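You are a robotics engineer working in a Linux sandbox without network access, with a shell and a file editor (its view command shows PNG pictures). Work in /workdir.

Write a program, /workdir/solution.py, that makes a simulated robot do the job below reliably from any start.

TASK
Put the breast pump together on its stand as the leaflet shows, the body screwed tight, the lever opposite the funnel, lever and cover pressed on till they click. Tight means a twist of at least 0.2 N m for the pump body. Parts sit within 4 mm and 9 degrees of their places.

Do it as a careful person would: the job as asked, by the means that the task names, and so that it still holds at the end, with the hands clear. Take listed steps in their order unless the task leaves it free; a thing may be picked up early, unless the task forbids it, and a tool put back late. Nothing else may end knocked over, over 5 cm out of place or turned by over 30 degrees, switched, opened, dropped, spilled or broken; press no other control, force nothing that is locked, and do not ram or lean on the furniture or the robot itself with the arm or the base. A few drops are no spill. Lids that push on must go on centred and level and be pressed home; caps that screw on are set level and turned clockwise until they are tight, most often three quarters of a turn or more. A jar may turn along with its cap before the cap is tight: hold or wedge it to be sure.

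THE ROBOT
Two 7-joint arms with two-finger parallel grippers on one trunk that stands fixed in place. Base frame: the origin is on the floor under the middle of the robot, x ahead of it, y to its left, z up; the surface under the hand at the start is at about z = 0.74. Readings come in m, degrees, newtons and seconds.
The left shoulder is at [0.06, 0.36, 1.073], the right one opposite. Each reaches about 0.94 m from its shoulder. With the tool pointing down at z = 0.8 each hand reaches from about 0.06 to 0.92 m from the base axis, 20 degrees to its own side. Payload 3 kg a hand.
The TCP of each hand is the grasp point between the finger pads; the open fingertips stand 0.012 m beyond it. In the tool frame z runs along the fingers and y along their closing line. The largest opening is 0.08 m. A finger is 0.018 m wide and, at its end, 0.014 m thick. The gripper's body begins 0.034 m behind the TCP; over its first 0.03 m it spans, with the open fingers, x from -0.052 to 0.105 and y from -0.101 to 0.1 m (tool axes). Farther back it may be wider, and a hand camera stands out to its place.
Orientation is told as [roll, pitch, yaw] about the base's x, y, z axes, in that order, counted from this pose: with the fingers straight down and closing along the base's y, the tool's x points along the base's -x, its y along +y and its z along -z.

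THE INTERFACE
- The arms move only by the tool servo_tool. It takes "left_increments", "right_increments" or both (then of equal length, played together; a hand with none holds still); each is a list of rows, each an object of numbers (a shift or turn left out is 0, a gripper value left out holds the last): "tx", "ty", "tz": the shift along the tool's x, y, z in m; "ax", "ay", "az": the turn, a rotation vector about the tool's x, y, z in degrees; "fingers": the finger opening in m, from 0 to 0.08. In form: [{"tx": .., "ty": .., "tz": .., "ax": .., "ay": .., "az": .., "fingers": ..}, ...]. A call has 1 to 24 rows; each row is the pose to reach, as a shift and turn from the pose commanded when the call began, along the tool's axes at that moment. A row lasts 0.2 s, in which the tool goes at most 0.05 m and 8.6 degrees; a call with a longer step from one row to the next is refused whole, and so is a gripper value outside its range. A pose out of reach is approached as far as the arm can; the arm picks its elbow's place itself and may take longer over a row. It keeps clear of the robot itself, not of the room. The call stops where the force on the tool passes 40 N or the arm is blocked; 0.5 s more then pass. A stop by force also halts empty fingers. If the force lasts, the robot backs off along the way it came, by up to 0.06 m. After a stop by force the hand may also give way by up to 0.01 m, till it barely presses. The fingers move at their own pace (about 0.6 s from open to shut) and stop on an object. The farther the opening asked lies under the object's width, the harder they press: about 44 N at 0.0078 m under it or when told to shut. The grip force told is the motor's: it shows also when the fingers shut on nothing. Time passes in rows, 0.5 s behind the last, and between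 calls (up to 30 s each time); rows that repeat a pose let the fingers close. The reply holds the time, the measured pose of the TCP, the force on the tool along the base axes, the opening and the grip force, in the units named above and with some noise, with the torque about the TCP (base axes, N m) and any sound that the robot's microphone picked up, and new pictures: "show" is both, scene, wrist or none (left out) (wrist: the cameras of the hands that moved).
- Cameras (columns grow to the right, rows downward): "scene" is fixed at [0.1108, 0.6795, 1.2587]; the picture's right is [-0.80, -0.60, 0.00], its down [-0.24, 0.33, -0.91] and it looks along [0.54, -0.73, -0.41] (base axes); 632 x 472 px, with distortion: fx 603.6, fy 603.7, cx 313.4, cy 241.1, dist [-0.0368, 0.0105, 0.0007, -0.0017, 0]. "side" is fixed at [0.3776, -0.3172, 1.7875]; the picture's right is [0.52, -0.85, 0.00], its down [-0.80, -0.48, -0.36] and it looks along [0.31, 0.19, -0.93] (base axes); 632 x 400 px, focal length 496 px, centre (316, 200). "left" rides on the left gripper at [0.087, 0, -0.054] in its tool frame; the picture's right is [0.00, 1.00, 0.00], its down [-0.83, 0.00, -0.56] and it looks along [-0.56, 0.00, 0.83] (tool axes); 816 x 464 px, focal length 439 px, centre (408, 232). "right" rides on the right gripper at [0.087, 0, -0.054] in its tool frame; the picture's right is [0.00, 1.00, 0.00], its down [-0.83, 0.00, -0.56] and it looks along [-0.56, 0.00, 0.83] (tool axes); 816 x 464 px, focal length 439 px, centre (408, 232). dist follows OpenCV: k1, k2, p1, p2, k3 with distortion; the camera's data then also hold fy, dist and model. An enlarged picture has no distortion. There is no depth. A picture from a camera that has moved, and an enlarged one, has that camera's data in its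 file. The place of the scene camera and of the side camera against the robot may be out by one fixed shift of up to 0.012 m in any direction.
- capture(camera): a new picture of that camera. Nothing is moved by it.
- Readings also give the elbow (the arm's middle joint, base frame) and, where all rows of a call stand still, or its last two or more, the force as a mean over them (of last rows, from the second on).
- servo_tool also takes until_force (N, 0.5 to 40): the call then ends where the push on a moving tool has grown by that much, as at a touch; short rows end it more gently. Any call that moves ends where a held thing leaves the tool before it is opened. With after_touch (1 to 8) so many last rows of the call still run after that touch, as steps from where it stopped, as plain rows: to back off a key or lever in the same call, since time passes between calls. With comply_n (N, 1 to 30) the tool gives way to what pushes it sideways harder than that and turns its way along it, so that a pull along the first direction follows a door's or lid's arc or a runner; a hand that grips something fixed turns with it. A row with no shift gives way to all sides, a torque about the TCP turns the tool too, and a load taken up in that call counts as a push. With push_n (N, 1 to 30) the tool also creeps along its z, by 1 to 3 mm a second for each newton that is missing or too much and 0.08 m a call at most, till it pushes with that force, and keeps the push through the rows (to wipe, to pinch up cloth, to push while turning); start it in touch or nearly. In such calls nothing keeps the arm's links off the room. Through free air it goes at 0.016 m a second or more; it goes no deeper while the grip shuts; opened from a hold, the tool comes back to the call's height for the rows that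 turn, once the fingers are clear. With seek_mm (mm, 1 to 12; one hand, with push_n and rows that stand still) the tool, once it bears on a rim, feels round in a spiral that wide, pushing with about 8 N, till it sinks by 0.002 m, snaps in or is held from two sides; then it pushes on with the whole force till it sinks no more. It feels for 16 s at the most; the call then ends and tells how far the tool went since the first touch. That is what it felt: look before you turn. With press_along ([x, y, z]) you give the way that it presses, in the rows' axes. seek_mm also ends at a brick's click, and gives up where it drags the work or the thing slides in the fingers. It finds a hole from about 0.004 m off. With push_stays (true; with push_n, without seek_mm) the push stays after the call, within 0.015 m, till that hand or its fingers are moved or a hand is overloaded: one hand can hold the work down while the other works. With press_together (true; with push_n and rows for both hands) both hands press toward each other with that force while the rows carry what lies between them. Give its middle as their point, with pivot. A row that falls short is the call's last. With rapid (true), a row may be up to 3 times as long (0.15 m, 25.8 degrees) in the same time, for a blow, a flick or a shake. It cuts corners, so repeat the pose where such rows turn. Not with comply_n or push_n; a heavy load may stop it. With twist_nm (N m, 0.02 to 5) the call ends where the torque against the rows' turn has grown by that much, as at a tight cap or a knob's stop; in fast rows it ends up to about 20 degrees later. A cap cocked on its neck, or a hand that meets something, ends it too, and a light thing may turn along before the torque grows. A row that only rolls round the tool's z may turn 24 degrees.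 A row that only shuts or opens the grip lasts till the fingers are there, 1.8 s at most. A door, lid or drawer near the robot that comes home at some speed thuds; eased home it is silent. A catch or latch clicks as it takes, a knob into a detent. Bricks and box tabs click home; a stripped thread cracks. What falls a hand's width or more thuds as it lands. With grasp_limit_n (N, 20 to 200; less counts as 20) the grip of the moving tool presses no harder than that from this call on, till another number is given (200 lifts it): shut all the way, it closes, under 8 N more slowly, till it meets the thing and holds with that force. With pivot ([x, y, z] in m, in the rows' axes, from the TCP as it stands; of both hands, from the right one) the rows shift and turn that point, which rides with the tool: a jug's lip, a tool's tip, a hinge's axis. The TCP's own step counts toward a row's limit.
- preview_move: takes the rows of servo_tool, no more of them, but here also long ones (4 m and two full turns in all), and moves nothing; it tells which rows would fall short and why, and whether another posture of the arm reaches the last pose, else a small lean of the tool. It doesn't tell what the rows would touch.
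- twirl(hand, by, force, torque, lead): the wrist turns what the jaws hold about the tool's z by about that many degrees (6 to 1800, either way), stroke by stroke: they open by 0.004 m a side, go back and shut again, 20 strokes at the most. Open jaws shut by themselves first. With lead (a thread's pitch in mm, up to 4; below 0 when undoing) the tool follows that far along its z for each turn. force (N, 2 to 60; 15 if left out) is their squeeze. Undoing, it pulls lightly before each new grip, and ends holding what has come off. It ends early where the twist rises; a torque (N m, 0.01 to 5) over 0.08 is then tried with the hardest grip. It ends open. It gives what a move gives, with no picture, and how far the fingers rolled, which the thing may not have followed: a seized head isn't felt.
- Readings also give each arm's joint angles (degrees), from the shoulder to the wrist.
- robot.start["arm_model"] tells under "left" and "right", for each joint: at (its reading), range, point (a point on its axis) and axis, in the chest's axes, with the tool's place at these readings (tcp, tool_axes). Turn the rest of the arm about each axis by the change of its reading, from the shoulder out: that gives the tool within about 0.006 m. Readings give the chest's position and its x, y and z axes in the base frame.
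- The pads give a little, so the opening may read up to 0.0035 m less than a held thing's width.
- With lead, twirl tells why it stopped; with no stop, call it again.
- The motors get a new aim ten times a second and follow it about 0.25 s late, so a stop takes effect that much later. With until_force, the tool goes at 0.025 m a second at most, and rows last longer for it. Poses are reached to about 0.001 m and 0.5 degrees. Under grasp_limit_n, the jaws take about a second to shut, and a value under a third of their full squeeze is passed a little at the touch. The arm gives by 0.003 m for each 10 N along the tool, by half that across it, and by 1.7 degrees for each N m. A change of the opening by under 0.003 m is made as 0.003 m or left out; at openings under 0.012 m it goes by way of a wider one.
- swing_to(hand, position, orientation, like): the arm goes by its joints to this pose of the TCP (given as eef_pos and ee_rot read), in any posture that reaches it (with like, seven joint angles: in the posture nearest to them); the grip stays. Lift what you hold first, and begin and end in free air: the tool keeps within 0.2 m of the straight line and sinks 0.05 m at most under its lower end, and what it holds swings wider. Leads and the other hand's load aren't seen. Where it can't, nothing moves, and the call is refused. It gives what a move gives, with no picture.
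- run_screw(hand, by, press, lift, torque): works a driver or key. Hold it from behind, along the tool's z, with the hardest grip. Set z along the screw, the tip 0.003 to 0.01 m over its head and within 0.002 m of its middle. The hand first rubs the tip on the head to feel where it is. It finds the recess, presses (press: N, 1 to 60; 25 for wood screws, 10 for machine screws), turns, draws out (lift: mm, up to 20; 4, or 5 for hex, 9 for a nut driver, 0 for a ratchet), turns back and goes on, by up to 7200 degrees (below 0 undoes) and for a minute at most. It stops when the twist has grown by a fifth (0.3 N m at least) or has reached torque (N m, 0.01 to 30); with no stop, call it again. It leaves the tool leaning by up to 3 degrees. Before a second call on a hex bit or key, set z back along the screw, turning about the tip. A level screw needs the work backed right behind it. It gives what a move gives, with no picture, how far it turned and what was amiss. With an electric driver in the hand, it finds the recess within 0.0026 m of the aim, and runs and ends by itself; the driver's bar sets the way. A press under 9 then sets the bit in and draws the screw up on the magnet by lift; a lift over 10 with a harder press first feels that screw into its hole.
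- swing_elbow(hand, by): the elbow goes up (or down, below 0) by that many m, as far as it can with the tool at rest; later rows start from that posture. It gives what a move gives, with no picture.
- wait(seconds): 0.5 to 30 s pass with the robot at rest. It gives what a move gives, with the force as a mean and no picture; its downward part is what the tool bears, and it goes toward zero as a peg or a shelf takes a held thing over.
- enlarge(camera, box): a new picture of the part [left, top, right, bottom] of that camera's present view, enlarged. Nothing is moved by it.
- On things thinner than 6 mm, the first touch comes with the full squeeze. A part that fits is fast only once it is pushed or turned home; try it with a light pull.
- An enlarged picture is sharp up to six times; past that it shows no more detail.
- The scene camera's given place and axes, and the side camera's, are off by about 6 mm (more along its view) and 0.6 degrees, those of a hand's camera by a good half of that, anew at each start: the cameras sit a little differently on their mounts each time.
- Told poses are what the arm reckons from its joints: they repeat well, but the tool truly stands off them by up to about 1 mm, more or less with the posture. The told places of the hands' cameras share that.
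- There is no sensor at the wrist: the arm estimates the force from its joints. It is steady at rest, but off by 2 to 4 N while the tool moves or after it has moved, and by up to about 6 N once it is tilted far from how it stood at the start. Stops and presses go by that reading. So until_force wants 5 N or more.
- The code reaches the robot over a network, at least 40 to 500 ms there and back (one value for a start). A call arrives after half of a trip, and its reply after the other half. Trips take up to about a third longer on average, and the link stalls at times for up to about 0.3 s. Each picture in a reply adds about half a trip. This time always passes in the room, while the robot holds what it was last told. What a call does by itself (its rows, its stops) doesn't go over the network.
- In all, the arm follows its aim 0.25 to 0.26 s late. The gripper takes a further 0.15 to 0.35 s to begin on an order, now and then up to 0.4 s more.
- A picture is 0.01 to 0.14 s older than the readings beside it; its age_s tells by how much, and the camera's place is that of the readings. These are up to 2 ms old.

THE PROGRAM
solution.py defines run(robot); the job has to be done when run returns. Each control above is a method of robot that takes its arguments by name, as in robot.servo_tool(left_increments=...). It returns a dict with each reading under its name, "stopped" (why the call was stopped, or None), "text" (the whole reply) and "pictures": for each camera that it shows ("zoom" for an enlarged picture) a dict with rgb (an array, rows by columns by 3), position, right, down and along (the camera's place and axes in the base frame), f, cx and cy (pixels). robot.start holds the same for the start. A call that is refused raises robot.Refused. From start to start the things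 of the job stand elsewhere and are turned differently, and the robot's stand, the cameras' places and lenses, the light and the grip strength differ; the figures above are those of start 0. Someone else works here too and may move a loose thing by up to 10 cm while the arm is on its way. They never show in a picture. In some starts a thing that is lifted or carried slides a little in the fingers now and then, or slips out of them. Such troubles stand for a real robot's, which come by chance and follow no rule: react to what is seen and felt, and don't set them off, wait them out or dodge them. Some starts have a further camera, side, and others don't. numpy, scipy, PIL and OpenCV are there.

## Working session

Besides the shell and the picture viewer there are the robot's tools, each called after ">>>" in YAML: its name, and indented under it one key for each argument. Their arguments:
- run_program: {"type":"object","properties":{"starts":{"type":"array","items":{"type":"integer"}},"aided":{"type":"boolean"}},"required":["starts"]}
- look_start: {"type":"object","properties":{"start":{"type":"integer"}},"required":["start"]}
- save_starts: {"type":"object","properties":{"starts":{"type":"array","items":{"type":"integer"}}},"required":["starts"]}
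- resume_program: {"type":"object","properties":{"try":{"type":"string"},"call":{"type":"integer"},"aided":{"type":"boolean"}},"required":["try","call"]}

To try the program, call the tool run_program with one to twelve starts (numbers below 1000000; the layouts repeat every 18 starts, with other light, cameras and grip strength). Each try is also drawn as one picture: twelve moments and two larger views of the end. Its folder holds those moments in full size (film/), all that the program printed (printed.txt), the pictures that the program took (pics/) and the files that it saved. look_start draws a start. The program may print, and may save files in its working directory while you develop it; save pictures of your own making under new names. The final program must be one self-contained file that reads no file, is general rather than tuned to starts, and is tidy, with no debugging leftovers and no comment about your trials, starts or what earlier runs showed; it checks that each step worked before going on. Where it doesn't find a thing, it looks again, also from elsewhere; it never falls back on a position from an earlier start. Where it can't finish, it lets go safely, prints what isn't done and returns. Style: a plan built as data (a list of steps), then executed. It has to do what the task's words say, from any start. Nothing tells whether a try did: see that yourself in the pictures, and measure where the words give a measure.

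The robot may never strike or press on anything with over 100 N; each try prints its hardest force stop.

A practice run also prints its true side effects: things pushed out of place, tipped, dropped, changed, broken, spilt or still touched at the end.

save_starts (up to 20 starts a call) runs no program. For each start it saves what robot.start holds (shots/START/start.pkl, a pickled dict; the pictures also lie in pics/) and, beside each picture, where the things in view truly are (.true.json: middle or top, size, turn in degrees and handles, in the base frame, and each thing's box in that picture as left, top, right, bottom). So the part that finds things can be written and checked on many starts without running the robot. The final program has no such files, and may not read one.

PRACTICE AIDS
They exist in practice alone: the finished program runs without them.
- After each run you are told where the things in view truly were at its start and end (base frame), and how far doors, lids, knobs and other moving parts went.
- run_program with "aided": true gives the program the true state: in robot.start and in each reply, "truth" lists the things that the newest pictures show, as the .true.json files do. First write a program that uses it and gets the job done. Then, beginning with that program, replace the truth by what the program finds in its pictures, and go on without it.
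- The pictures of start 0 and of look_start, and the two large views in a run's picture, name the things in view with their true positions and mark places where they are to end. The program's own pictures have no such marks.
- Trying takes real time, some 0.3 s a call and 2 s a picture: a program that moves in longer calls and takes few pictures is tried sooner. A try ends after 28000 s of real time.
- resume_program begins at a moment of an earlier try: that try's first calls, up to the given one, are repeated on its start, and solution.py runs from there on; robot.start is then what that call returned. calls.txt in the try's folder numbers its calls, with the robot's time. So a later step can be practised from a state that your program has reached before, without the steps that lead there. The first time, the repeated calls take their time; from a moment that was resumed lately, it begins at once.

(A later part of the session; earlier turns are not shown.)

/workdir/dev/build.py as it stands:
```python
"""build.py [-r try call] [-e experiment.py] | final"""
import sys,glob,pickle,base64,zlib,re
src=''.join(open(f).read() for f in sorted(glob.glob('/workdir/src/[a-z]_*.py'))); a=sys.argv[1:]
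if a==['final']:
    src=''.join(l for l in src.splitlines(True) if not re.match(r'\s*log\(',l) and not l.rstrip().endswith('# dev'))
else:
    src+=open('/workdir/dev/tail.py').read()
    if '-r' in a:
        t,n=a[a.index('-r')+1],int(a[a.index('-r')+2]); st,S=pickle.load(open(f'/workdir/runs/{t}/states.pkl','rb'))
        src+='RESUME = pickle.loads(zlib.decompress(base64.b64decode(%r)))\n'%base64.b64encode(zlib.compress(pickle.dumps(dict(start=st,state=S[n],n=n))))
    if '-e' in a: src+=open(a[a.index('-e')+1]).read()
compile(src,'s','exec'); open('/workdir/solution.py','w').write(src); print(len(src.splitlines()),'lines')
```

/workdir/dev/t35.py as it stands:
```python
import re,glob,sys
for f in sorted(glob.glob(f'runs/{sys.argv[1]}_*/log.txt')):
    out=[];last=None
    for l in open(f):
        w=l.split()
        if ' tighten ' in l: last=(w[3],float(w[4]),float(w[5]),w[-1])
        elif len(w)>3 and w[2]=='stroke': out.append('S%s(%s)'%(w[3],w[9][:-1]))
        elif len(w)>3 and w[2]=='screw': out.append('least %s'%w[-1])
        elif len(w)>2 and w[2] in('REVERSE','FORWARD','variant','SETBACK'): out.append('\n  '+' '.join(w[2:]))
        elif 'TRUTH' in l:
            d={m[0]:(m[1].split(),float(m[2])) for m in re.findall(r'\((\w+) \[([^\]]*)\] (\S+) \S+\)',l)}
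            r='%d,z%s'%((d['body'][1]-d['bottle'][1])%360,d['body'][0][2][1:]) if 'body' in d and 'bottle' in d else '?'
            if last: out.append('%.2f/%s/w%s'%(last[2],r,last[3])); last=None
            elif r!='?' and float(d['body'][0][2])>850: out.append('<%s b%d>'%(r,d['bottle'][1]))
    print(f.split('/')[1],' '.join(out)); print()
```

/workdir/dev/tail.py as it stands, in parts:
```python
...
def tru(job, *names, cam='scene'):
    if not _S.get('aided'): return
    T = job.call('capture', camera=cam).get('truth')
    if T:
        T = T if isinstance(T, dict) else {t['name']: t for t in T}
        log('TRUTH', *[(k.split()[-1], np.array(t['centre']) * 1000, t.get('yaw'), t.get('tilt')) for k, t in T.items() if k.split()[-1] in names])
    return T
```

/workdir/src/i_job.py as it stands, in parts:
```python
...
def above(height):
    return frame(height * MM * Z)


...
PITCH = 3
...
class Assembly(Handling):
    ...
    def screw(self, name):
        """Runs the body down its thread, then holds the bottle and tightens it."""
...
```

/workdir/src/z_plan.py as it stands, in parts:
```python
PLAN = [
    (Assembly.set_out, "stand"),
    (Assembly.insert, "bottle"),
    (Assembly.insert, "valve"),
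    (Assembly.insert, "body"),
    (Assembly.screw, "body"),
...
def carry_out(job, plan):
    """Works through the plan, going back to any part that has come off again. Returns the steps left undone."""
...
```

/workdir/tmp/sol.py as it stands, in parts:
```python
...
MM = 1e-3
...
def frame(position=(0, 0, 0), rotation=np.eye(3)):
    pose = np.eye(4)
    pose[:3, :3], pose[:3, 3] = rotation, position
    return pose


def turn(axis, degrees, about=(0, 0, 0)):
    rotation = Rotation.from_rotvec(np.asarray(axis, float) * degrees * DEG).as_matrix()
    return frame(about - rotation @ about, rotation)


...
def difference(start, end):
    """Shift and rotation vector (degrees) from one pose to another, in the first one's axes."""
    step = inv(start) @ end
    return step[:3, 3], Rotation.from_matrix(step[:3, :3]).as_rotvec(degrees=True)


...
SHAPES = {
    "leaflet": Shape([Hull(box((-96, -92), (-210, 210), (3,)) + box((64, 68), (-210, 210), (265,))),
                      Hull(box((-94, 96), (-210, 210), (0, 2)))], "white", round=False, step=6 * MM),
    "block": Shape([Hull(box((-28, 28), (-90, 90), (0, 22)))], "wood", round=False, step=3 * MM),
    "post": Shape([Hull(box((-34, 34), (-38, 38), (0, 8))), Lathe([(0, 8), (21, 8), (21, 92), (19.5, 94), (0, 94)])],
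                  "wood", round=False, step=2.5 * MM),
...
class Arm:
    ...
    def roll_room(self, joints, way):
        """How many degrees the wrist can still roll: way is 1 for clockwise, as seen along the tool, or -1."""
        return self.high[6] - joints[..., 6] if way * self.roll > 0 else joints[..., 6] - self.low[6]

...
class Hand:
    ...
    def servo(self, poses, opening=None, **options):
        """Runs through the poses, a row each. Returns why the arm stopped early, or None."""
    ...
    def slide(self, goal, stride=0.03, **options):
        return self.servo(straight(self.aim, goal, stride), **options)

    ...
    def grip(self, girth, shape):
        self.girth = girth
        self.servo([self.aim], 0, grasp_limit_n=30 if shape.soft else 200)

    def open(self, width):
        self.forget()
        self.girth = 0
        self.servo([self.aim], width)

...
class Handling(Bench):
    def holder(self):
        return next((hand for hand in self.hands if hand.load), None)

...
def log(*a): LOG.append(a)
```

>>> run_program:
  starts: [75,77,78,79,81,83,93,85]
  aided: true

```text
start 75: the program ran to its end; ended at 481 s after 330 calls; force stops 0; side effects: none; picture: runs/046_start75/film.png
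truly, at the start (base frame, m): pump stand middle [0.714, 0.13, 0.763], turned 4.0 degrees; collecting bottle middle [0.75, -0.027, 0.787], turned 36.0 degrees; pump valve middle [0.548, 0.036, 0.752], turned 42.0 degrees; pump diaphragm middle [0.845, 0.08, 0.752], turned -118.0 degrees; pump stem middle [0.832, -0.061, 0.763], turned 165.0 degrees; pump funnel middle [0.581, 0.276, 0.769], turned 79.0 degrees; funnel cushion middle [0.555, 0.159, 0.762], turned -86.0 degrees; pump body middle [0.784, 0.286, 0.76], turned 146.0 degrees; pump lever middle [0.759, -0.154, 0.761], turned 80.0 degrees; funnel cover middle [0.815, 0.458, 0.752], turned -52.0 degrees; lever post middle [0.747, -0.243, 0.787], turned -85.0 degrees; funnel block middle [0.66, 0.325, 0.751], turned -90.0 degrees
truly, at the end (base frame, m): pump stand middle [0.529, -0.131, 0.763], turned -26.0 degrees; collecting bottle middle [0.529, -0.131, 0.799], turned -89.0 degrees; pump valve middle [0.529, -0.13, 0.846], turned -113.0 degrees; pump diaphragm middle [0.845, 0.08, 0.752], turned -118.0 degrees; pump stem middle [0.832, -0.061, 0.763], turned 165.0 degrees; pump funnel middle [0.581, 0.276, 0.769], turned 79.0 degrees; funnel cushion middle [0.555, 0.159, 0.762], turned -86.0 degrees; pump body middle [0.539, -0.146, 0.873], turned 124.0 degrees; pump lever middle [0.759, -0.154, 0.761], turned 80.0 degrees; funnel cover middle [0.815, 0.458, 0.752], turned -52.0 degrees; lever post middle [0.747, -0.243, 0.787], turned -85.0 degrees; funnel block middle [0.66, 0.325, 0.751], turned -90.0 degrees
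[]

start 77: the program ran to its end; ended at 514 s after 335 calls; force stops 0; side effects: none; picture: runs/046_start77/film.png
truly, at the start (base frame, m): pump stand middle [0.651, 0.118, 0.763], turned -178.0 degrees; collecting bottle middle [0.637, -0.084, 0.787], turned 168.0 degrees; pump valve middle [0.547, -0.072, 0.752], turned 38.0 degrees; pump diaphragm middle [0.768, 0.046, 0.752], turned 73.0 degrees; pump stem middle [0.516, -0.207, 0.763], turned 116.0 degrees; pump funnel middle [0.488, 0.334, 0.769], turned 124.0 degrees; funnel cushion middle [0.768, 0.123, 0.762], turned -79.0 degrees; pump body middle [0.522, 0.122, 0.76], turned 119.0 degrees; pump lever middle [0.809, -0.235, 0.761], turned -42.0 degrees; funnel cover middle [0.667, 0.482, 0.752], turned 62.0 degrees; lever post middle [0.69, -0.22, 0.787], turned -90.0 degrees; funnel block middle [0.61, 0.325, 0.751], turned -90.0 degrees
truly, at the end (base frame, m): pump stand middle [0.388, -0.021, 0.763], turned 145.0 degrees; collecting bottle middle [0.389, -0.021, 0.799], turned 162.0 degrees; pump valve middle [0.389, -0.021, 0.846], turned -22.0 degrees; pump diaphragm middle [0.768, 0.046, 0.752], turned 73.0 degrees; pump stem middle [0.516, -0.207, 0.763], turned 116.0 degrees; pump funnel middle [0.488, 0.334, 0.769], turned 124.0 degrees; funnel cushion middle [0.768, 0.123, 0.762], turned -79.0 degrees; pump body middle [0.377, -0.034, 0.873], turned 48.0 degrees; pump lever middle [0.809, -0.235, 0.761], turned -42.0 degrees; funnel cover middle [0.667, 0.482, 0.752], turned 62.0 degrees; lever post middle [0.69, -0.22, 0.787], turned -90.0 degrees
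[]

start 78: the program ran to its end; ended at 496 s after 327 calls; force stops 0; side effects: none; picture: runs/046_start78/film.png
truly, at the start (base frame, m): pump stand middle [0.729, 0.176, 0.763], turned 59.0 degrees; collecting bottle middle [0.546, 0.054, 0.787], turned -53.0 degrees; pump valve middle [0.552, 0.175, 0.752], turned 171.0 degrees; pump diaphragm middle [0.666, 0.055, 0.752], turned 10.0 degrees; pump stem middle [0.771, 0.004, 0.763], turned -156.0 degrees; pump funnel middle [0.653, 0.539, 0.769], turned 141.0 degrees; funnel cushion middle [0.547, 0.243, 0.762], turned -174.0 degrees; pump body middle [0.709, 0.32, 0.78], turned -76.0 degrees; pump lever middle [0.723, -0.178, 0.76], turned 54.0 degrees; funnel cover middle [0.711, 0.433, 0.752], turned -4.0 degrees; funnel block middle [0.61, 0.375, 0.751], turned -90.0 degrees; lever post middle [0.67, -0.232, 0.787], turned -63.0 degrees
truly, at the end (base frame, m): pump stand middle [0.5, -0.119, 0.763], turned -1.0 degrees; collecting bottle middle [0.5, -0.118, 0.799], turned 137.0 degrees; pump valve middle [0.5, -0.118, 0.846], turned -6.0 degrees; pump diaphragm middle [0.666, 0.055, 0.752], turned 10.0 degrees; pump stem middle [0.771, 0.004, 0.763], turned -156.0 degrees; pump funnel middle [0.653, 0.539, 0.769], turned 141.0 degrees; funnel cushion middle [0.547, 0.243, 0.762], turned -174.0 degrees; pump body middle [0.497, -0.136, 0.873], turned 81.0 degrees; pump lever middle [0.723, -0.178, 0.76], turned 54.0 degrees; funnel cover middle [0.711, 0.433, 0.752], turned -4.0 degrees; lever post middle [0.67, -0.232, 0.787], turned -63.0 degrees; leaflet middle [0.946, 0.141, 0.873], turned -91.0 degrees
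[]

start 79: the program ran to its end; ended at 478 s after 337 calls; force stops 0; side effects: none; picture: runs/046_start79/film.png
truly, at the start (base frame, m): pump stand middle [0.59, 0.153, 0.763], turned 79.0 degrees; collecting bottle middle [0.454, 0.072, 0.787], turned 113.0 degrees; pump valve middle [0.376, 0.002, 0.752], turned 85.0 degrees; pump diaphragm middle [0.81, 0.036, 0.752], turned 97.0 degrees; pump stem middle [0.549, 0.026, 0.763], turned 58.0 degrees; pump funnel middle [0.58, 0.532, 0.769], turned 71.0 degrees; funnel cushion middle [0.762, 0.284, 0.762], turned -63.0 degrees; pump body middle [0.775, 0.191, 0.76], turned -99.0 degrees; pump lever middle [0.805, -0.165, 0.761], turned 109.0 degrees; funnel cover middle [0.704, 0.427, 0.752], turned 28.0 degrees; lever post middle [0.69, -0.17, 0.787], turned -90.0 degrees; funnel block middle [0.61, 0.375, 0.751], turned -90.0 degrees
truly, at the end (base frame, m): pump stand middle [0.496, -0.132, 0.763], turned 71.0 degrees; collecting bottle middle [0.496, -0.131, 0.799], turned -21.0 degrees; pump valve middle [0.496, -0.132, 0.846], turned -21.0 degrees; pump diaphragm middle [0.81, 0.036, 0.752], turned 97.0 degrees; pump stem middle [0.549, 0.026, 0.763], turned 58.0 degrees; pump funnel middle [0.58, 0.532, 0.769], turned 71.0 degrees; funnel cushion middle [0.762, 0.284, 0.762], turned -63.0 degrees; pump body middle [0.507, -0.146, 0.873], turned 126.0 degrees; pump lever middle [0.805, -0.165, 0.761], turned 109.0 degrees; funnel cover middle [0.704, 0.427, 0.752], turned 28.0 degrees; lever post middle [0.69, -0.17, 0.787], turned -90.0 degrees
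[]

start 81: the program ran to its end; ended at 699 s after 573 calls; force stops 1, the hardest at 43 N; side effects: pump bottle is still touched; pump body is still touched; picture: runs/046_start81/film.png
truly, at the start (base frame, m): pump stand middle [0.732, -0.067, 0.763], turned 179.0 degrees; collecting bottle middle [0.884, -0.283, 0.787], turned -29.0 degrees; pump valve middle [0.668, 0.1, 0.752], turned 164.0 degrees; pump diaphragm middle [0.585, 0.185, 0.752], turned -40.0 degrees; pump stem middle [0.608, 0.024, 0.763], turned -20.0 degrees; pump funnel middle [0.791, 0.318, 0.769], turned 30.0 degrees; funnel cushion middle [0.478, 0.167, 0.762], turned 96.0 degrees; pump body middle [0.938, 0.34, 0.76], turned 163.0 degrees; pump lever middle [0.588, -0.198, 0.761], turned 110.0 degrees; funnel cover middle [0.745, 0.159, 0.752], turned 175.0 degrees; funnel block middle [0.66, 0.325, 0.751], turned -90.0 degrees; lever post middle [0.74, -0.22, 0.787], turned -90.0 degrees
truly, at the end (base frame, m): pump stand middle [0.447, -0.006, 0.763], turned -134.0 degrees; collecting bottle middle [0.447, -0.008, 0.802], turned -88.0 degrees; pump valve middle [0.449, -0.011, 0.848], turned -20.0 degrees; pump diaphragm middle [0.585, 0.185, 0.752], turned -40.0 degrees; pump stem middle [0.608, 0.024, 0.763], turned -20.0 degrees; pump funnel middle [0.791, 0.318, 0.769], turned 30.0 degrees; funnel cushion middle [0.478, 0.167, 0.762], turned 96.0 degrees; pump body middle [0.44, 0.003, 0.877], turned -64.0 degrees; pump lever middle [0.588, -0.198, 0.761], turned 110.0 degrees; funnel cover middle [0.745, 0.159, 0.752], turned 175.0 degrees; lever post middle [0.74, -0.22, 0.787], turned -90.0 degrees; funnel block middle [0.66, 0.325,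 0.751], turned -90.0 degrees
[]
<run_path>.Setback: the body doesn't get tight

start 83: the program ran to its end; ended at 690 s after 375 calls; force stops 0; side effects: none; picture: runs/046_start83/film.png
truly, at the start (base frame, m): pump stand middle [0.738, 0.094, 0.763], turned 86.0 degrees; collecting bottle middle [0.733, -0.019, 0.787], turned 59.0 degrees; pump valve middle [0.571, 0.258, 0.752], turned -47.0 degrees; pump diaphragm middle [0.465, -0.04, 0.752], turned -20.0 degrees; pump stem middle [0.663, -0.253, 0.763], turned -74.0 degrees; pump funnel middle [0.751, 0.252, 0.769], turned -34.0 degrees; funnel cushion middle [0.565, -0.048, 0.762], turned 46.0 degrees; pump body middle [0.899, 0.395, 0.76], turned 115.0 degrees; pump lever middle [0.853, -0.254, 0.761], turned -42.0 degrees; funnel cover middle [0.707, 0.495, 0.752], turned 141.0 degrees; funnel block middle [0.66, 0.325, 0.751], turned -90.0 degrees; lever post middle [0.74, -0.22, 0.787], turned -90.0 degrees
truly, at the end (base frame, m): pump stand middle [0.522, 0.11, 0.763], turned 55.0 degrees; collecting bottle middle [0.523, 0.11, 0.799], turned 167.0 degrees; pump valve middle [0.523, 0.11, 0.846], turned 36.0 degrees; pump diaphragm middle [0.465, -0.04, 0.752], turned -20.0 degrees; pump stem middle [0.663, -0.253, 0.763], turned -74.0 degrees; pump funnel middle [0.751, 0.252, 0.769], turned -34.0 degrees; funnel cushion middle [0.565, -0.048, 0.762], turned 46.0 degrees; pump body middle [0.505, 0.113, 0.873], turned -11.0 degrees; pump lever middle [0.853, -0.254, 0.761], turned -42.0 degrees; funnel cover middle [0.707, 0.495, 0.752], turned 141.0 degrees; lever post middle [0.74, -0.22, 0.787], turned -90.0 degrees; funnel block middle [0.66, 0.325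, 0.751], turned -90.0 degrees; leaflet middle [0.99, 0.078, 0.873], turned -94.0 degrees
[]

start 93: the program ran to its end; ended at 620 s after 355 calls; force stops 0; side effects: none; picture: runs/046_start93/film.png
truly, at the start (base frame, m): pump stand middle [0.714, 0.13, 0.763], turned 4.0 degrees; collecting bottle middle [0.75, -0.027, 0.787], turned 36.0 degrees; pump valve middle [0.548, 0.036, 0.752], turned 42.0 degrees; pump diaphragm middle [0.845, 0.08, 0.752], turned -118.0 degrees; pump stem middle [0.832, -0.061, 0.763], turned 165.0 degrees; pump funnel middle [0.581, 0.276, 0.769], turned 79.0 degrees; funnel cushion middle [0.555, 0.159, 0.762], turned -86.0 degrees; pump body middle [0.784, 0.286, 0.76], turned 146.0 degrees; pump lever middle [0.759, -0.154, 0.761], turned 80.0 degrees; funnel cover middle [0.815, 0.458, 0.752], turned -52.0 degrees; lever post middle [0.747, -0.243, 0.787], turned -85.0 degrees; funnel block middle [0.66, 0.325, 0.751], turned -90.0 degrees
truly, at the end (base frame, m): pump stand middle [0.503, -0.141, 0.763], turned -43.0 degrees; collecting bottle middle [0.503, -0.141, 0.799], turned -159.0 degrees; pump valve middle [0.504, -0.14, 0.846], turned 179.0 degrees; pump diaphragm middle [0.845, 0.08, 0.752], turned -118.0 degrees; pump stem middle [0.832, -0.061, 0.763], turned 165.0 degrees; pump funnel middle [0.581, 0.276, 0.769], turned 79.0 degrees; funnel cushion middle [0.555, 0.159, 0.762], turned -86.0 degrees; pump body middle [0.488, -0.151, 0.873], turned 32.0 degrees; pump lever middle [0.759, -0.154, 0.761], turned 80.0 degrees; funnel cover middle [0.815, 0.458, 0.752], turned -52.0 degrees; lever post middle [0.747, -0.243, 0.787], turned -85.0 degrees; funnel block middle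 [0.66, 0.325, 0.751], turned -90.0 degrees
[]
<run_path>.Setback: the pump isn't where it was

start 85: the program ran to its end; ended at 912 s after 671 calls; force stops 0; side effects: pump bottle is still touched; pump body is still touched; picture: runs/046_start85/film.png
truly, at the start (base frame, m): pump stand middle [0.673, 0.064, 0.763], turned -180.0 degrees; collecting bottle middle [0.544, -0.076, 0.787], turned 177.0 degrees; pump valve middle [0.636, 0.248, 0.752], turned 60.0 degrees; pump diaphragm middle [0.585, 0.182, 0.752], turned -89.0 degrees; pump stem middle [0.525, 0.081, 0.763], turned 100.0 degrees; pump funnel middle [0.816, 0.578, 0.769], turned 112.0 degrees; funnel cushion middle [0.439, 0.194, 0.762], turned 49.0 degrees; pump body middle [0.748, 0.273, 0.76], turned -11.0 degrees; pump lever middle [0.713, -0.171, 0.76], turned 4.0 degrees; funnel cover middle [0.759, 0.474, 0.752], turned -120.0 degrees; funnel block middle [0.61, 0.475, 0.751], turned -90.0 degrees; lever post middle [0.69, -0.07, 0.787], turned -90.0 degrees; leaflet middle [0.93, 0.247, 0.873], turned -94.0 degrees
truly, at the end (base frame, m): pump stand middle [0.388, 0.017, 0.763], turned 118.0 degrees; collecting bottle middle [0.388, 0.015, 0.801], turned -153.0 degrees; pump valve middle [0.387, 0.012, 0.847], turned 5.0 degrees; pump diaphragm middle [0.585, 0.182, 0.752], turned -89.0 degrees; pump stem middle [0.525, 0.081, 0.763], turned 100.0 degrees; pump funnel middle [0.816, 0.578, 0.769], turned 112.0 degrees; funnel cushion middle [0.439, 0.194, 0.762], turned 49.0 degrees; pump body middle [0.392, 0.028, 0.875], turned -107.0 degrees; pump lever middle [0.713, -0.171, 0.76], turned 4.0 degrees; funnel cover middle [0.759, 0.474,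 0.752], turned -120.0 degrees; lever post middle [0.69, -0.07, 0.787], turned -90.0 degrees
Setback: the stand isn't where it was
Setback: the body has slipped out of the fingers
[]
<run_path>.Setback: the body doesn't get tight
```

```bash
cd /workdir; python3 dev/t35.py 046 | sed -E 's#,z[0-9]+/w[0-9.]+##g' | cut -c1-700; grep -h "heard" runs/046*/log.txt | cut -c1-200
```

```text
046_start75 <240,z79 b31> least 648 S177(0.04) S180(0.05) S180(0.15) S180(0.04) S180(-0.03) S3.1(-0.03) 0.42/229 0.90/227 0.87/227 
  variant wait 1.02/225 0.86/224 0.63/223 
  variant hand opens 0.33/223 0.64/223 1.03/222 
  variant both open 1.09/222 0.48/222 0.89/222 
  variant press 1.12/221 0.73/219 0.48/213 
  variant rest 0.85/213 0.76/213 0.76/212 <213,z73 b-89> <213,z73 b-89>

046_start77 <274,z79 b-169> least 624 S180(0.01) S178(-0.1) S181(-0.28) S179(-0.19) S91.2(-0.12) 0.74/264 0.85/261 1.01/260 
  variant wait 1.10/259 0.59/259 0.96/258 
  variant hand opens 1.35/257 1.08/257 0.76/257 
  variant both open 0.44/257 0.74/256 0.94/256 
  variant press 0.40/255 -0.18/247 0.07/245 
  variant rest 0.97/246 0.88/246 0.82/246 <246,z73 b162> <246,z73 b162>

046_start78 <338,z79 b-68> least 624 S172(-0.02) S185(0.1) S181(0.2) S178(-0.08) S180(0) S3.16(0.11) 0.12/339 0.56/334 0.09/332 0.82/330 1.01/327 0.60/326 
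  variant wait 0.27/326 0.90/325 0.83/323 
  variant hand opens 0.52/323 0.53/323 0.92/322 
  variant both open 0.47/322 0.24/322 1.00/322 
  variant press -0.00/319 0.01/312 0.01/305 
  variant rest 0.90/305 0.81/304 0.69/305 <304,z73 b137> <304,z73 b137>

046_start79 <190,z79 b95> least 628 S190(0.16) S181(0.31) S181(0.41) S181(0.29) S181(0.22) 0.88/163 0.58/163 0.30/163 0.76/163 0.88/162 0.85/162 
  variant wait 0.63/163 0.27/162 0.76/163 
  variant hand opens 0.67/162 0.34/163 0.74/162 
  variant both open 0.94/162 0.97/162 0.80/162 
  variant press 0.41/162 0.01/154 0.01/146 
  variant rest 1.04/147 0.59/147 0.38/148 <147,z73 b-21> <147,z73 b-21>

046_start81 <95,z79 b83> least 670 S247(-0.2) S181(-0.15) S179(-0.13) S181(-0.12) S95.9(-0.17) 0.24/50 0.53/49 0.47/50 0.75/50 
  variant wait 0.98/49 0.68/50 0.26/50 
  variant hand opens 0.97/49 0.79/49 0.52/49 
  variant both open 0.60/49 0.34/49 0.62/49 
  variant press 0.34/43 0.85/38 0.66/34 
  variant rest 0.36/34 0.44/34 0.17/34 0.47/34 0.09/34 0.34/34 0.15/28 0.24/58 0.23/57 0.29/55 0.22/51 0.33/50 0.27/46 0.27/42 0.26/40 0.31/37 0.35/32 0.50/29 0.35/27 0.07/65 0.14/62 0.18/59 0.14/55 0.12/50 0.17/45 0.07/42 0.14/39 0.06/36 0.12/32 0.12/29 0.17/26 -0.03/75 -0.12/70 -0.06/66 -0.06/63 -0.03/58 -0.07/56 -0.08/52 -0.08/49 0.00/48 -0.01/44 -0.04/39 0.06/35 -0.04/34 -0.03/35 -0.06/34 -0.12/34 -0.06/34 -0.09/35 -0.11/34 0.07/34 0.15/34 0.14/34 0.20/32 0.24/29 0.06/24 -0.03/24 0.01/24 -0.01/25 -0.01/25 0.03/24 0.01/24 0.01/25 0.04/25 0.03/25 0.07/25 -0.04/25 0.04/24 0.04/25 0.07/25 0.07/25 0.13/25 0.10/25 0.08/25 -0.01/24 0.07/24 0.04/25 0.06/24 0.12/25 0.07/25 0.06/25 0.03/25 0.04/25

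046_start83 <219,z79 b81> least 609 S172(0.01) S180(-0.1) S178(-0.1) S129(-0.07) 0.12/35 0.10/27 0.21/20 0.17/12 0.09/5 0.12/357 0.05/350 0.15/342 0.14/335 0.10/327 0.14/320 0.13/312 0.02/306 0.10/298 0.17/291 0.10/283 0.14/276 0.21/268 0.12/261 0.05/253 0.14/246 0.15/238 0.14/231 0.09/223 0.32/218 0.21/215 0.77/213 0.96/211 0.80/209 
  variant wait 0.72/209 0.88/206 0.90/205 
  variant hand opens 0.20/205 0.83/204 0.88/203 
  variant both open 0.28/203 0.70/203 1.00/203 
  variant press 0.12/196 0.09/189 0.10/181 
  variant rest 0.91/182 0.98/182 0.88/182 <182,z73 b167> <182,z73 b167>

046_start85 
  SETBACK the stand isn't where it was 
  SETBACK the body has slipped out of the fingers <105,z79 b-153> least 574 S204(0.01) S181(-0.02) S180(-0.07) S137(0.08) 0.06/141 0.01/134 0.04/126 -0.03/119 0.01/111 0.20/104 0.03/96 0.08/89 0.14/81 0.15/74 0.07/66 0.14/61 0.79/61 0.94/61 0.53/61 
  variant wait 0.83/61 0.93/61 0.88/61 
  variant hand opens 0.57/61 0.62/61 0.32/61 
  variant both open 0.50/61 0.38/61 0.14/61 
  variant press 0.55/61 0.06/61 0.26/60 
  variant rest -0.07/60 0.14/59 0.17/58 0.13/54 0.14/52 0.15/48 0.18/44 0.10/42 0.20/38 0.21/35 0.29/34 0.20/35 0.20/34 -0.13/49 -0.12/50 -0.10/50 -0.07/50 -0.03/50 0.06/49 0.03/50 0.01/50 0.07/50 0.12/50 0.22/50 0.20/49 0.04/45 -0.01/44 0.03/45 -0.03/45 0.01/45 0.02/44 0.00/45 0.01/45 -0.12/45 -0.08/45 0.07/45 0.06/45 0.07/45 0.10/45 0.07/45 0.02/45 0.02/45 0.04/44 0.01/45 0.03/45 0.04/45 0.06/45 0.05/45 0.04/45 -0.01/45 0.04/45 0.06/45 0.08/45 0.06/45 0.10/45 0.07/45 0.03/45 0.08/45 0.05/45 0.03/45 0.05/45 0.00/45 -0.04/45 0.01/45 -0.02/45 0.01/45 0.01/45 -0.04/45 -0.03/45 -0.07/45 -0.05/46 -0.05/45 -0.06/45 0.03/45 0.09/45 0.07/45 0.10/45 0.10/45 0.06/45 0.01/45 0.06/45 0.07/45 0.05/46 0.

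046_start93 <236,z79 b34> least 715 S177(-0.02) S180(-0.11) S180(-0.05) S182(0.09) S178(0) S3.07(-0.07) 0.46/221 0.55/221 0.96/220 
  variant wait 0.29/220 0.29/220 0.76/220 
  variant hand opens 0.47/219 0.15/220 0.72/220 
  variant both open 0.66/219 0.66/218 0.79/218 
  variant press 0.45/218 0.35/217 0.69/217 
  variant rest 0.23/217 0.43/216 0.05/217 0.01/210 -0.07/201 0.23/214 0.23/211 0.17/210 0.20/209 0.27/204 0.41/201 0.40/196 0.36/191
```

```bash
cd /workdir && grep -n -A62 "variant both open" runs/046_start85/log.txt | cut -c1-170 | sed 's/(valve[^)]*)//' ; grep -n -A50 "variant press" runs/046_start93/log.txt | cut -c1-170 | sed 's/(valve[^)]*)//'
```

```text
169:#398 631s variant both open
170-#405 642s tighten 0 4.08 0.5 0.55 -0.62 [2 3.8 -0.5] 50.6
171-#406 642s TRUTH (bottle [380 7 800] -80 2)  (body [361 11 873] -19 2)
172-#407 644s tighten 0 11.6 0.375 0.39 -0.53 [2.5 4.3 -0.7] 50.1
173-#408 644s TRUTH (bottle [379 8 800] -87 2)  (body [362 14 873] -26 2)
174-#409 646s tighten 0 20 0.135 0.1 -0.34 [-0.2 5.2 -0.3] 47.5
175-#410 646s TRUTH (bottle [380 9 800] -96 2)  (body [363 17 874] -35 2)
176-#410 646s variant press
177-#414 652s tighten 0 3.98 0.545 0.51 -0.49 [-0.3 5.1 1.9] 49.9
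178-#415 652s TRUTH (bottle [379 8 800] -80 2)  (body [361 12 874] -19 2)
179-#416 654s tighten 0 12.7 0.06 -0.05 -0.08 [-0.5 7.3 3.7] 46.4
180-#417 654s TRUTH (bottle [378 11 800] -89 3)  (body [362 16 875] -28 3)
181-#418 656s tighten 0 19.6 0.255 0.21 -0.21 [0.4 8.8 4.6] 44.6
182-#419 656s TRUTH (bottle [377 14 800] -95 4)  (body [363 19 875] -35 4)
183-#419 656s variant rest
184-#425 665s tighten 0 5.28 -0.075 -0.15 0.08 [-0.6 8.6 2.2] 40.6
185-#426 665s TRUTH (bottle [376 14 800] -81 4) (body [360 16 875] -21 4)
186-#427 668s TEXT servo_tool stopped in row 3 (right hand): the held thing left the tool; the commanded pose is now the measured one
187-#432 676s tighten 0 7.18 0.135 0.05 -0.02 [-2.4 7.6 15.9] 0
188-#433 676s TRUTH (bottle [369 21 806] -83 10) (body [359 17 881] -24 10)
189-#434 678s tighten 0 14.5 0.165 0.14 0.01 [1.4 8.8 13.9] 0
190-#435 678s TRUTH (bottle [373 23 805] -89 9) (body [362 21 880] -31 10)
191-#436 679s tighten 0 22 0.13 0.08 0.02 [0.8 7.7 16.8] 0
192-#437 679s TRUTH (bottle [375 23 805] -93 9) (body [364 23 880] -39 9)
193-#438 681s tighten 0 29.5 0.145 0.13 0.04 [0.3 7 12.6] 0
194-#439 681s TRUTH (bottle [378 24 804] -98 9) (body [367 25 879] -46 9)
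195-#440 682s tighten 0 37.1 0.155 0.14 0.03 [-2.9 8.2 11.8] 0
196-#441 682s TRUTH (bottle [379 23 803] -101 9) (body [369 27 878] -53 9)
197-#442 684s tighten 0 44.6 0.18 0.03 -0.13 [-4.2 8.5 9.9] 0
198-#443 684s TRUTH (bottle [381 24 802] -105 8) (body [372 29 877] -61 8)
199-#444 686s tighten 0 52.1 0.1 0 0 [-2.1 9 8.7] 0
200-#445 686s TRUTH (bottle [383 24 802] -110 8) (body [375 30 877] -68 8)
201-#446 687s tighten 0 59.6 0.2 0.09 -0.11 [-3.6 8.8 6.5] 0
202-#447 687s TRUTH (bottle [384 24 802] -114 8) (body [378 31 877] -76 8)
203-#448 689s tighten 0 66.8 0.21 0.13 -0.09 [-2.9 10.7 14.5] 0
204-#449 689s TRUTH (bottle [386 24 802] -118 8) (body [381 31 877] -83 9)
205-#450 691s tighten 0 74.3 0.295 0.26 -0.13 [-1.3 8.3 6.6] 0
206-#451 691s TRUTH (bottle [389 25 802] -125 9) (body [386 32 877] -91 9)
207-#452 692s tighten 0 81.7 0.195 0.23 0.04 [0.6 8 6.9] 0
208-#453 692s TRUTH (bottle [391 25 802] -133 9) (body [390 32 877] -98 9)
209-#454 694s tighten 0 89.3 0.2 0.21 0.01 [1.5 8.8 4.9] 0
210-#455 694s TRUTH (bottle [395 26 803] -140 10) (body [394 32 879] -106 10)
211-#459 704s tighten 0 7.39 -0.13 -0.12 0.01 [3.4 5.3 0.1] 0
212-#460 704s TRUTH (bottle [371 14 800] -74 4) (body [358 17 875] -25 4)
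213-#461 705s tighten 0 14.6 -0.125 0 0.12 [-0.1 5.7 2.5] 0
214-#462 705s TRUTH (bottle [371 14 800] -82 4) (body [359 19 875] -32 4)
215-#463 707s tighten 0 22 -0.095 0.01 0.07 [-0.1 7.8 0.4] 0
216-#464 707s TRUTH (bottle [374 15 800] -89 4) (body [363 22 875] -39 4)
217-#465 709s tighten 0 29.6 -0.065 0.08 0.08 [1.8 8.3 1.6] 0
218-#466 709s TRUTH (bottle [377 17 801] -97 4) (body [366 25 875] -47 4)
219-#467 710s tighten 0 37.3 -0.025 0.08 0 [1.4 7.4 -0.1] 0
220-#468 710s TRUTH (bottle [378 17 801] -104 4) (body [368 27 876] -54 4)
221-#469 712s tighten 0 44.5 0.06 0.12 -0.13 [-0.6 7 2.4] 0
222-#470 712s TRUTH (bottle [379 17 800] -111 4) (body [371 28 875] -62 4)
223-#471 714s tighten 0 52.1 0.03 0.04 -0.15 [0.8 6.3 1.1] 0
224-#472 714s TRUTH (bottle [381 18 800] -119 4) (body [374 29 875] -69 4)
225-#473 715s tighten 0 59.4 0.005 0.15 0.01 [2.8 6 0] 0
226-#474 715s TRUTH (bottle [383 18 800] -126 4) (body [378 30 875] -76 4)
227-#475 717s tighten 0 66.9 0.07 0.23 -0.04 [4.5 7.8 1.7] 0
228-#476 717s TRUTH (bottle [386 19 801] -134 4) (body [383 31 876] -84 4)
229-#477 718s tighten 0 74.1 0.115 0.31 -0.05 [6.7 9.2 3] 0
230-#478 718s TRUTH (bottle [388 19 801] -141 5) (body [387 31 876] -91 5)
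231-#479 720s tighten 0 81.5 0.22 0.47 -0.1 [5.9 9.5 1.6] 0
131:#298 541s variant press
132-#302 548s tighten 0 6.51 0.45 0.47 -0.07 [-0.6 -0.3 1.6] 52
133-#303 548s TRUTH (bottle [527 -131 799] -133 1)  (body [526 -149 873] 85 1)
134-#304 551s tighten 0 14.4 0.35 0.32 -0.02 [-3.1 -2.7 6.5] 50.7
135-#305 551s TRUTH (bottle [526 -132 799] -140 1)  (body [523 -149 873] 77 1)
136-#306 553s tighten 0 21.2 0.69 0.56 -0.46 [-1.4 -1.3 5.9] 50.7
137-#307 553s TRUTH (bottle [525 -132 799] -146 1)  (body [521 -149 874] 71 1)
138-#307 553s variant rest
139-#313 564s tighten 0 6.81 0.235 0.19 0.08 [-0.7 -3.1 -1.4] 49.3
140-#314 564s TRUTH (bottle [526 -132 800] -131 1) (body [526 -150 874] 86 1)
141-#315 566s tighten 1 14.2 0.435 0.36 -0.15 [-2.5 -2.5 0.2] 47.9
142-#316 566s TRUTH (bottle [525 -133 800] -138 2) (body [523 -150 874] 78 2)
143-#317 569s tighten 0 22.5 0.05 -0.13 0.13 [-0.8 -4.3 0.5] 44.9
144-#318 569s TRUTH (bottle [523 -136 800] -147 3) (body [519 -150 875] 70 3)
145-#319 571s tighten 0 29.9 0.015 -0.03 0.3 [-2 -4.1 2.3] 39.8
146-#320 571s TRUTH (bottle [521 -139 801] -148 6) (body [517 -149 876] 62 6)
147-#321 574s tighten 0 37.3 -0.07 -0.03 0.47 [-3.1 -3.9 3.9] 35.7
148-#322 574s TRUTH (bottle [517 -143 802] -146 9) (body [514 -148 877] 55 9)
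149-#323 577s TEXT servo_tool stopped in row 3 (left hand): the held thing left the tool; the commanded pose is now the measured one
150-#328 587s tighten 0 7.42 0.235 0.11 0.42 [-5.6 -7.8 18] 0
151-#329 587s TRUTH (bottle [522 -150 808] -129 11) (body [525 -153 884] 85 11)
152-#330 589s tighten 0 15 0.23 -0.06 0.26 [-6.6 -5.7 19.2] 0
153-#331 589s TRUTH (bottle [520 -149 808] -134 11) (body [522 -153 884] 77 11)
154-#332 591s tighten 0 22.1 0.175 0.07 0.5 [-5.7 -5.3 18] 0
155-#333 591s TRUTH (bottle [517 -147 808] -140 11) (body [518 -151 884] 70 11)
156-#334 593s tighten 0 29.6 0.2 0.04 0.42 [-5.5 -1.8 18.2] 0
157-#335 593s TRUTH (bottle [514 -145 808] -146 11) (body [515 -149 884] 63 11)
158-#336 595s tighten 0 37.2 0.27 0.14 0.38 [-5 -4.6 19] 0
159-#337 595s TRUTH (bottle [513 -143 808] -149 11) (body [513 -147 884] 55 11)
160-#338 597s tighten 1 44.4 0.405 0.25 0.22 [-4.1 -2.2 15.9] 0
161-#339 597s TRUTH (bottle [511 -142 808] -153 11) (body [510 -146 884] 48 11)
162-#340 599s tighten 2 52.1 0.395 0.11 0.1 [-4.2 -4.3 14] 0
163-#341 599s TRUTH (bottle [510 -141 808] -156 11) (body [509 -144 884] 40 12)
164-#342 601s tighten 3 59.4 0.365 0.22 0.27 [-3.7 -4.9 16.4] 0
165-#343 601s TRUTH (bottle [509 -140 809] -158 12) (body [508 -142 884] 33 12)
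166-#351 615s watch left 0.414 [0.62 0.04 1.07] [-0.1 -20.7 -119.9]
167-#355 619s lost 0.158 v355.jpg
168-#355 619s Traceback (most recent call last):
169-  File "solution.py", line 2214, in run
170-    try: (EXPERIMENT or _run)(r)
171-         ~~~~~~~~~~~~~~~~~~~~^^^
172-  File "solution.py", line 2248, in EXPERIMENT
173-    job.tighten = both; job.screw('body')
174-                        ~~~~~~~~~^^^^^^^^
175-  File "solution.py", line 2022, in screw
176-    self.review(name, hand)
177-    ~~~~~~~~~~~^^^^^^^^^^^^
178-  File "solution.py", line 1794, in review
179-    found = self.locate_on_pump(name, views)
180-  File "solution.py", line 1765, in locate_on_pump
181-    self.locate_pump(views)
```

```bash
cd /workdir && cat > dev/x6.py <<'E'
def EXPERIMENT(robot):
    job = Assembly(robot); print(carry_out(job, PLAN[:4]))
    stroke = job.stroke
    def tighten(hand, holder, start, lean):
        log('variant', 'lean', lean)
        for lap in range(6):
            holder.open(0.062)
            hand.slide(frame(start[:3, 3], hand.aim[:3, :3])); hand.slide(start); f0 = hand.force
            hand.slide(above(-lean) @ start, 2 * MM)
            unloaded = hand.torque - holder.torque; log('variant', 'F', (hand.force - f0)[2])
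            holder.grip(0.053, SHAPES["bottle"])
            for _ in range(int(min(90, hand.arm.roll_room(hand.joints, 1)) / 7.5)):
                if hand.servo([above(-k * 3.75 * PITCH / 360) @ hand.aim @ turn(Z, 3.75 * k) for k in (1, 2)]): break
                start = above(-7.5 * PITCH / 360) @ start
                t = (hand.torque - holder.torque - unloaded)[2] / 2
                log("tighten", 0, difference(start, hand.tool)[1][2], t, hand.torque[2], holder.torque[2], hand.force - f0, holder.width * 1000)
                tru(job, "body", "bottle")
                if t > 0.55: return start
        return start
    def both(hand, holder):
        start = hand.aim
        for lean in (4, 4, 7, 0): start = tighten(hand, holder, start, lean)
    job.tighten = both; job.screw('body')
    tru(job, 'body', 'bottle', 'valve')
E
python3 dev/build.py -e dev/x6.py
```

```text
2252 lines
```

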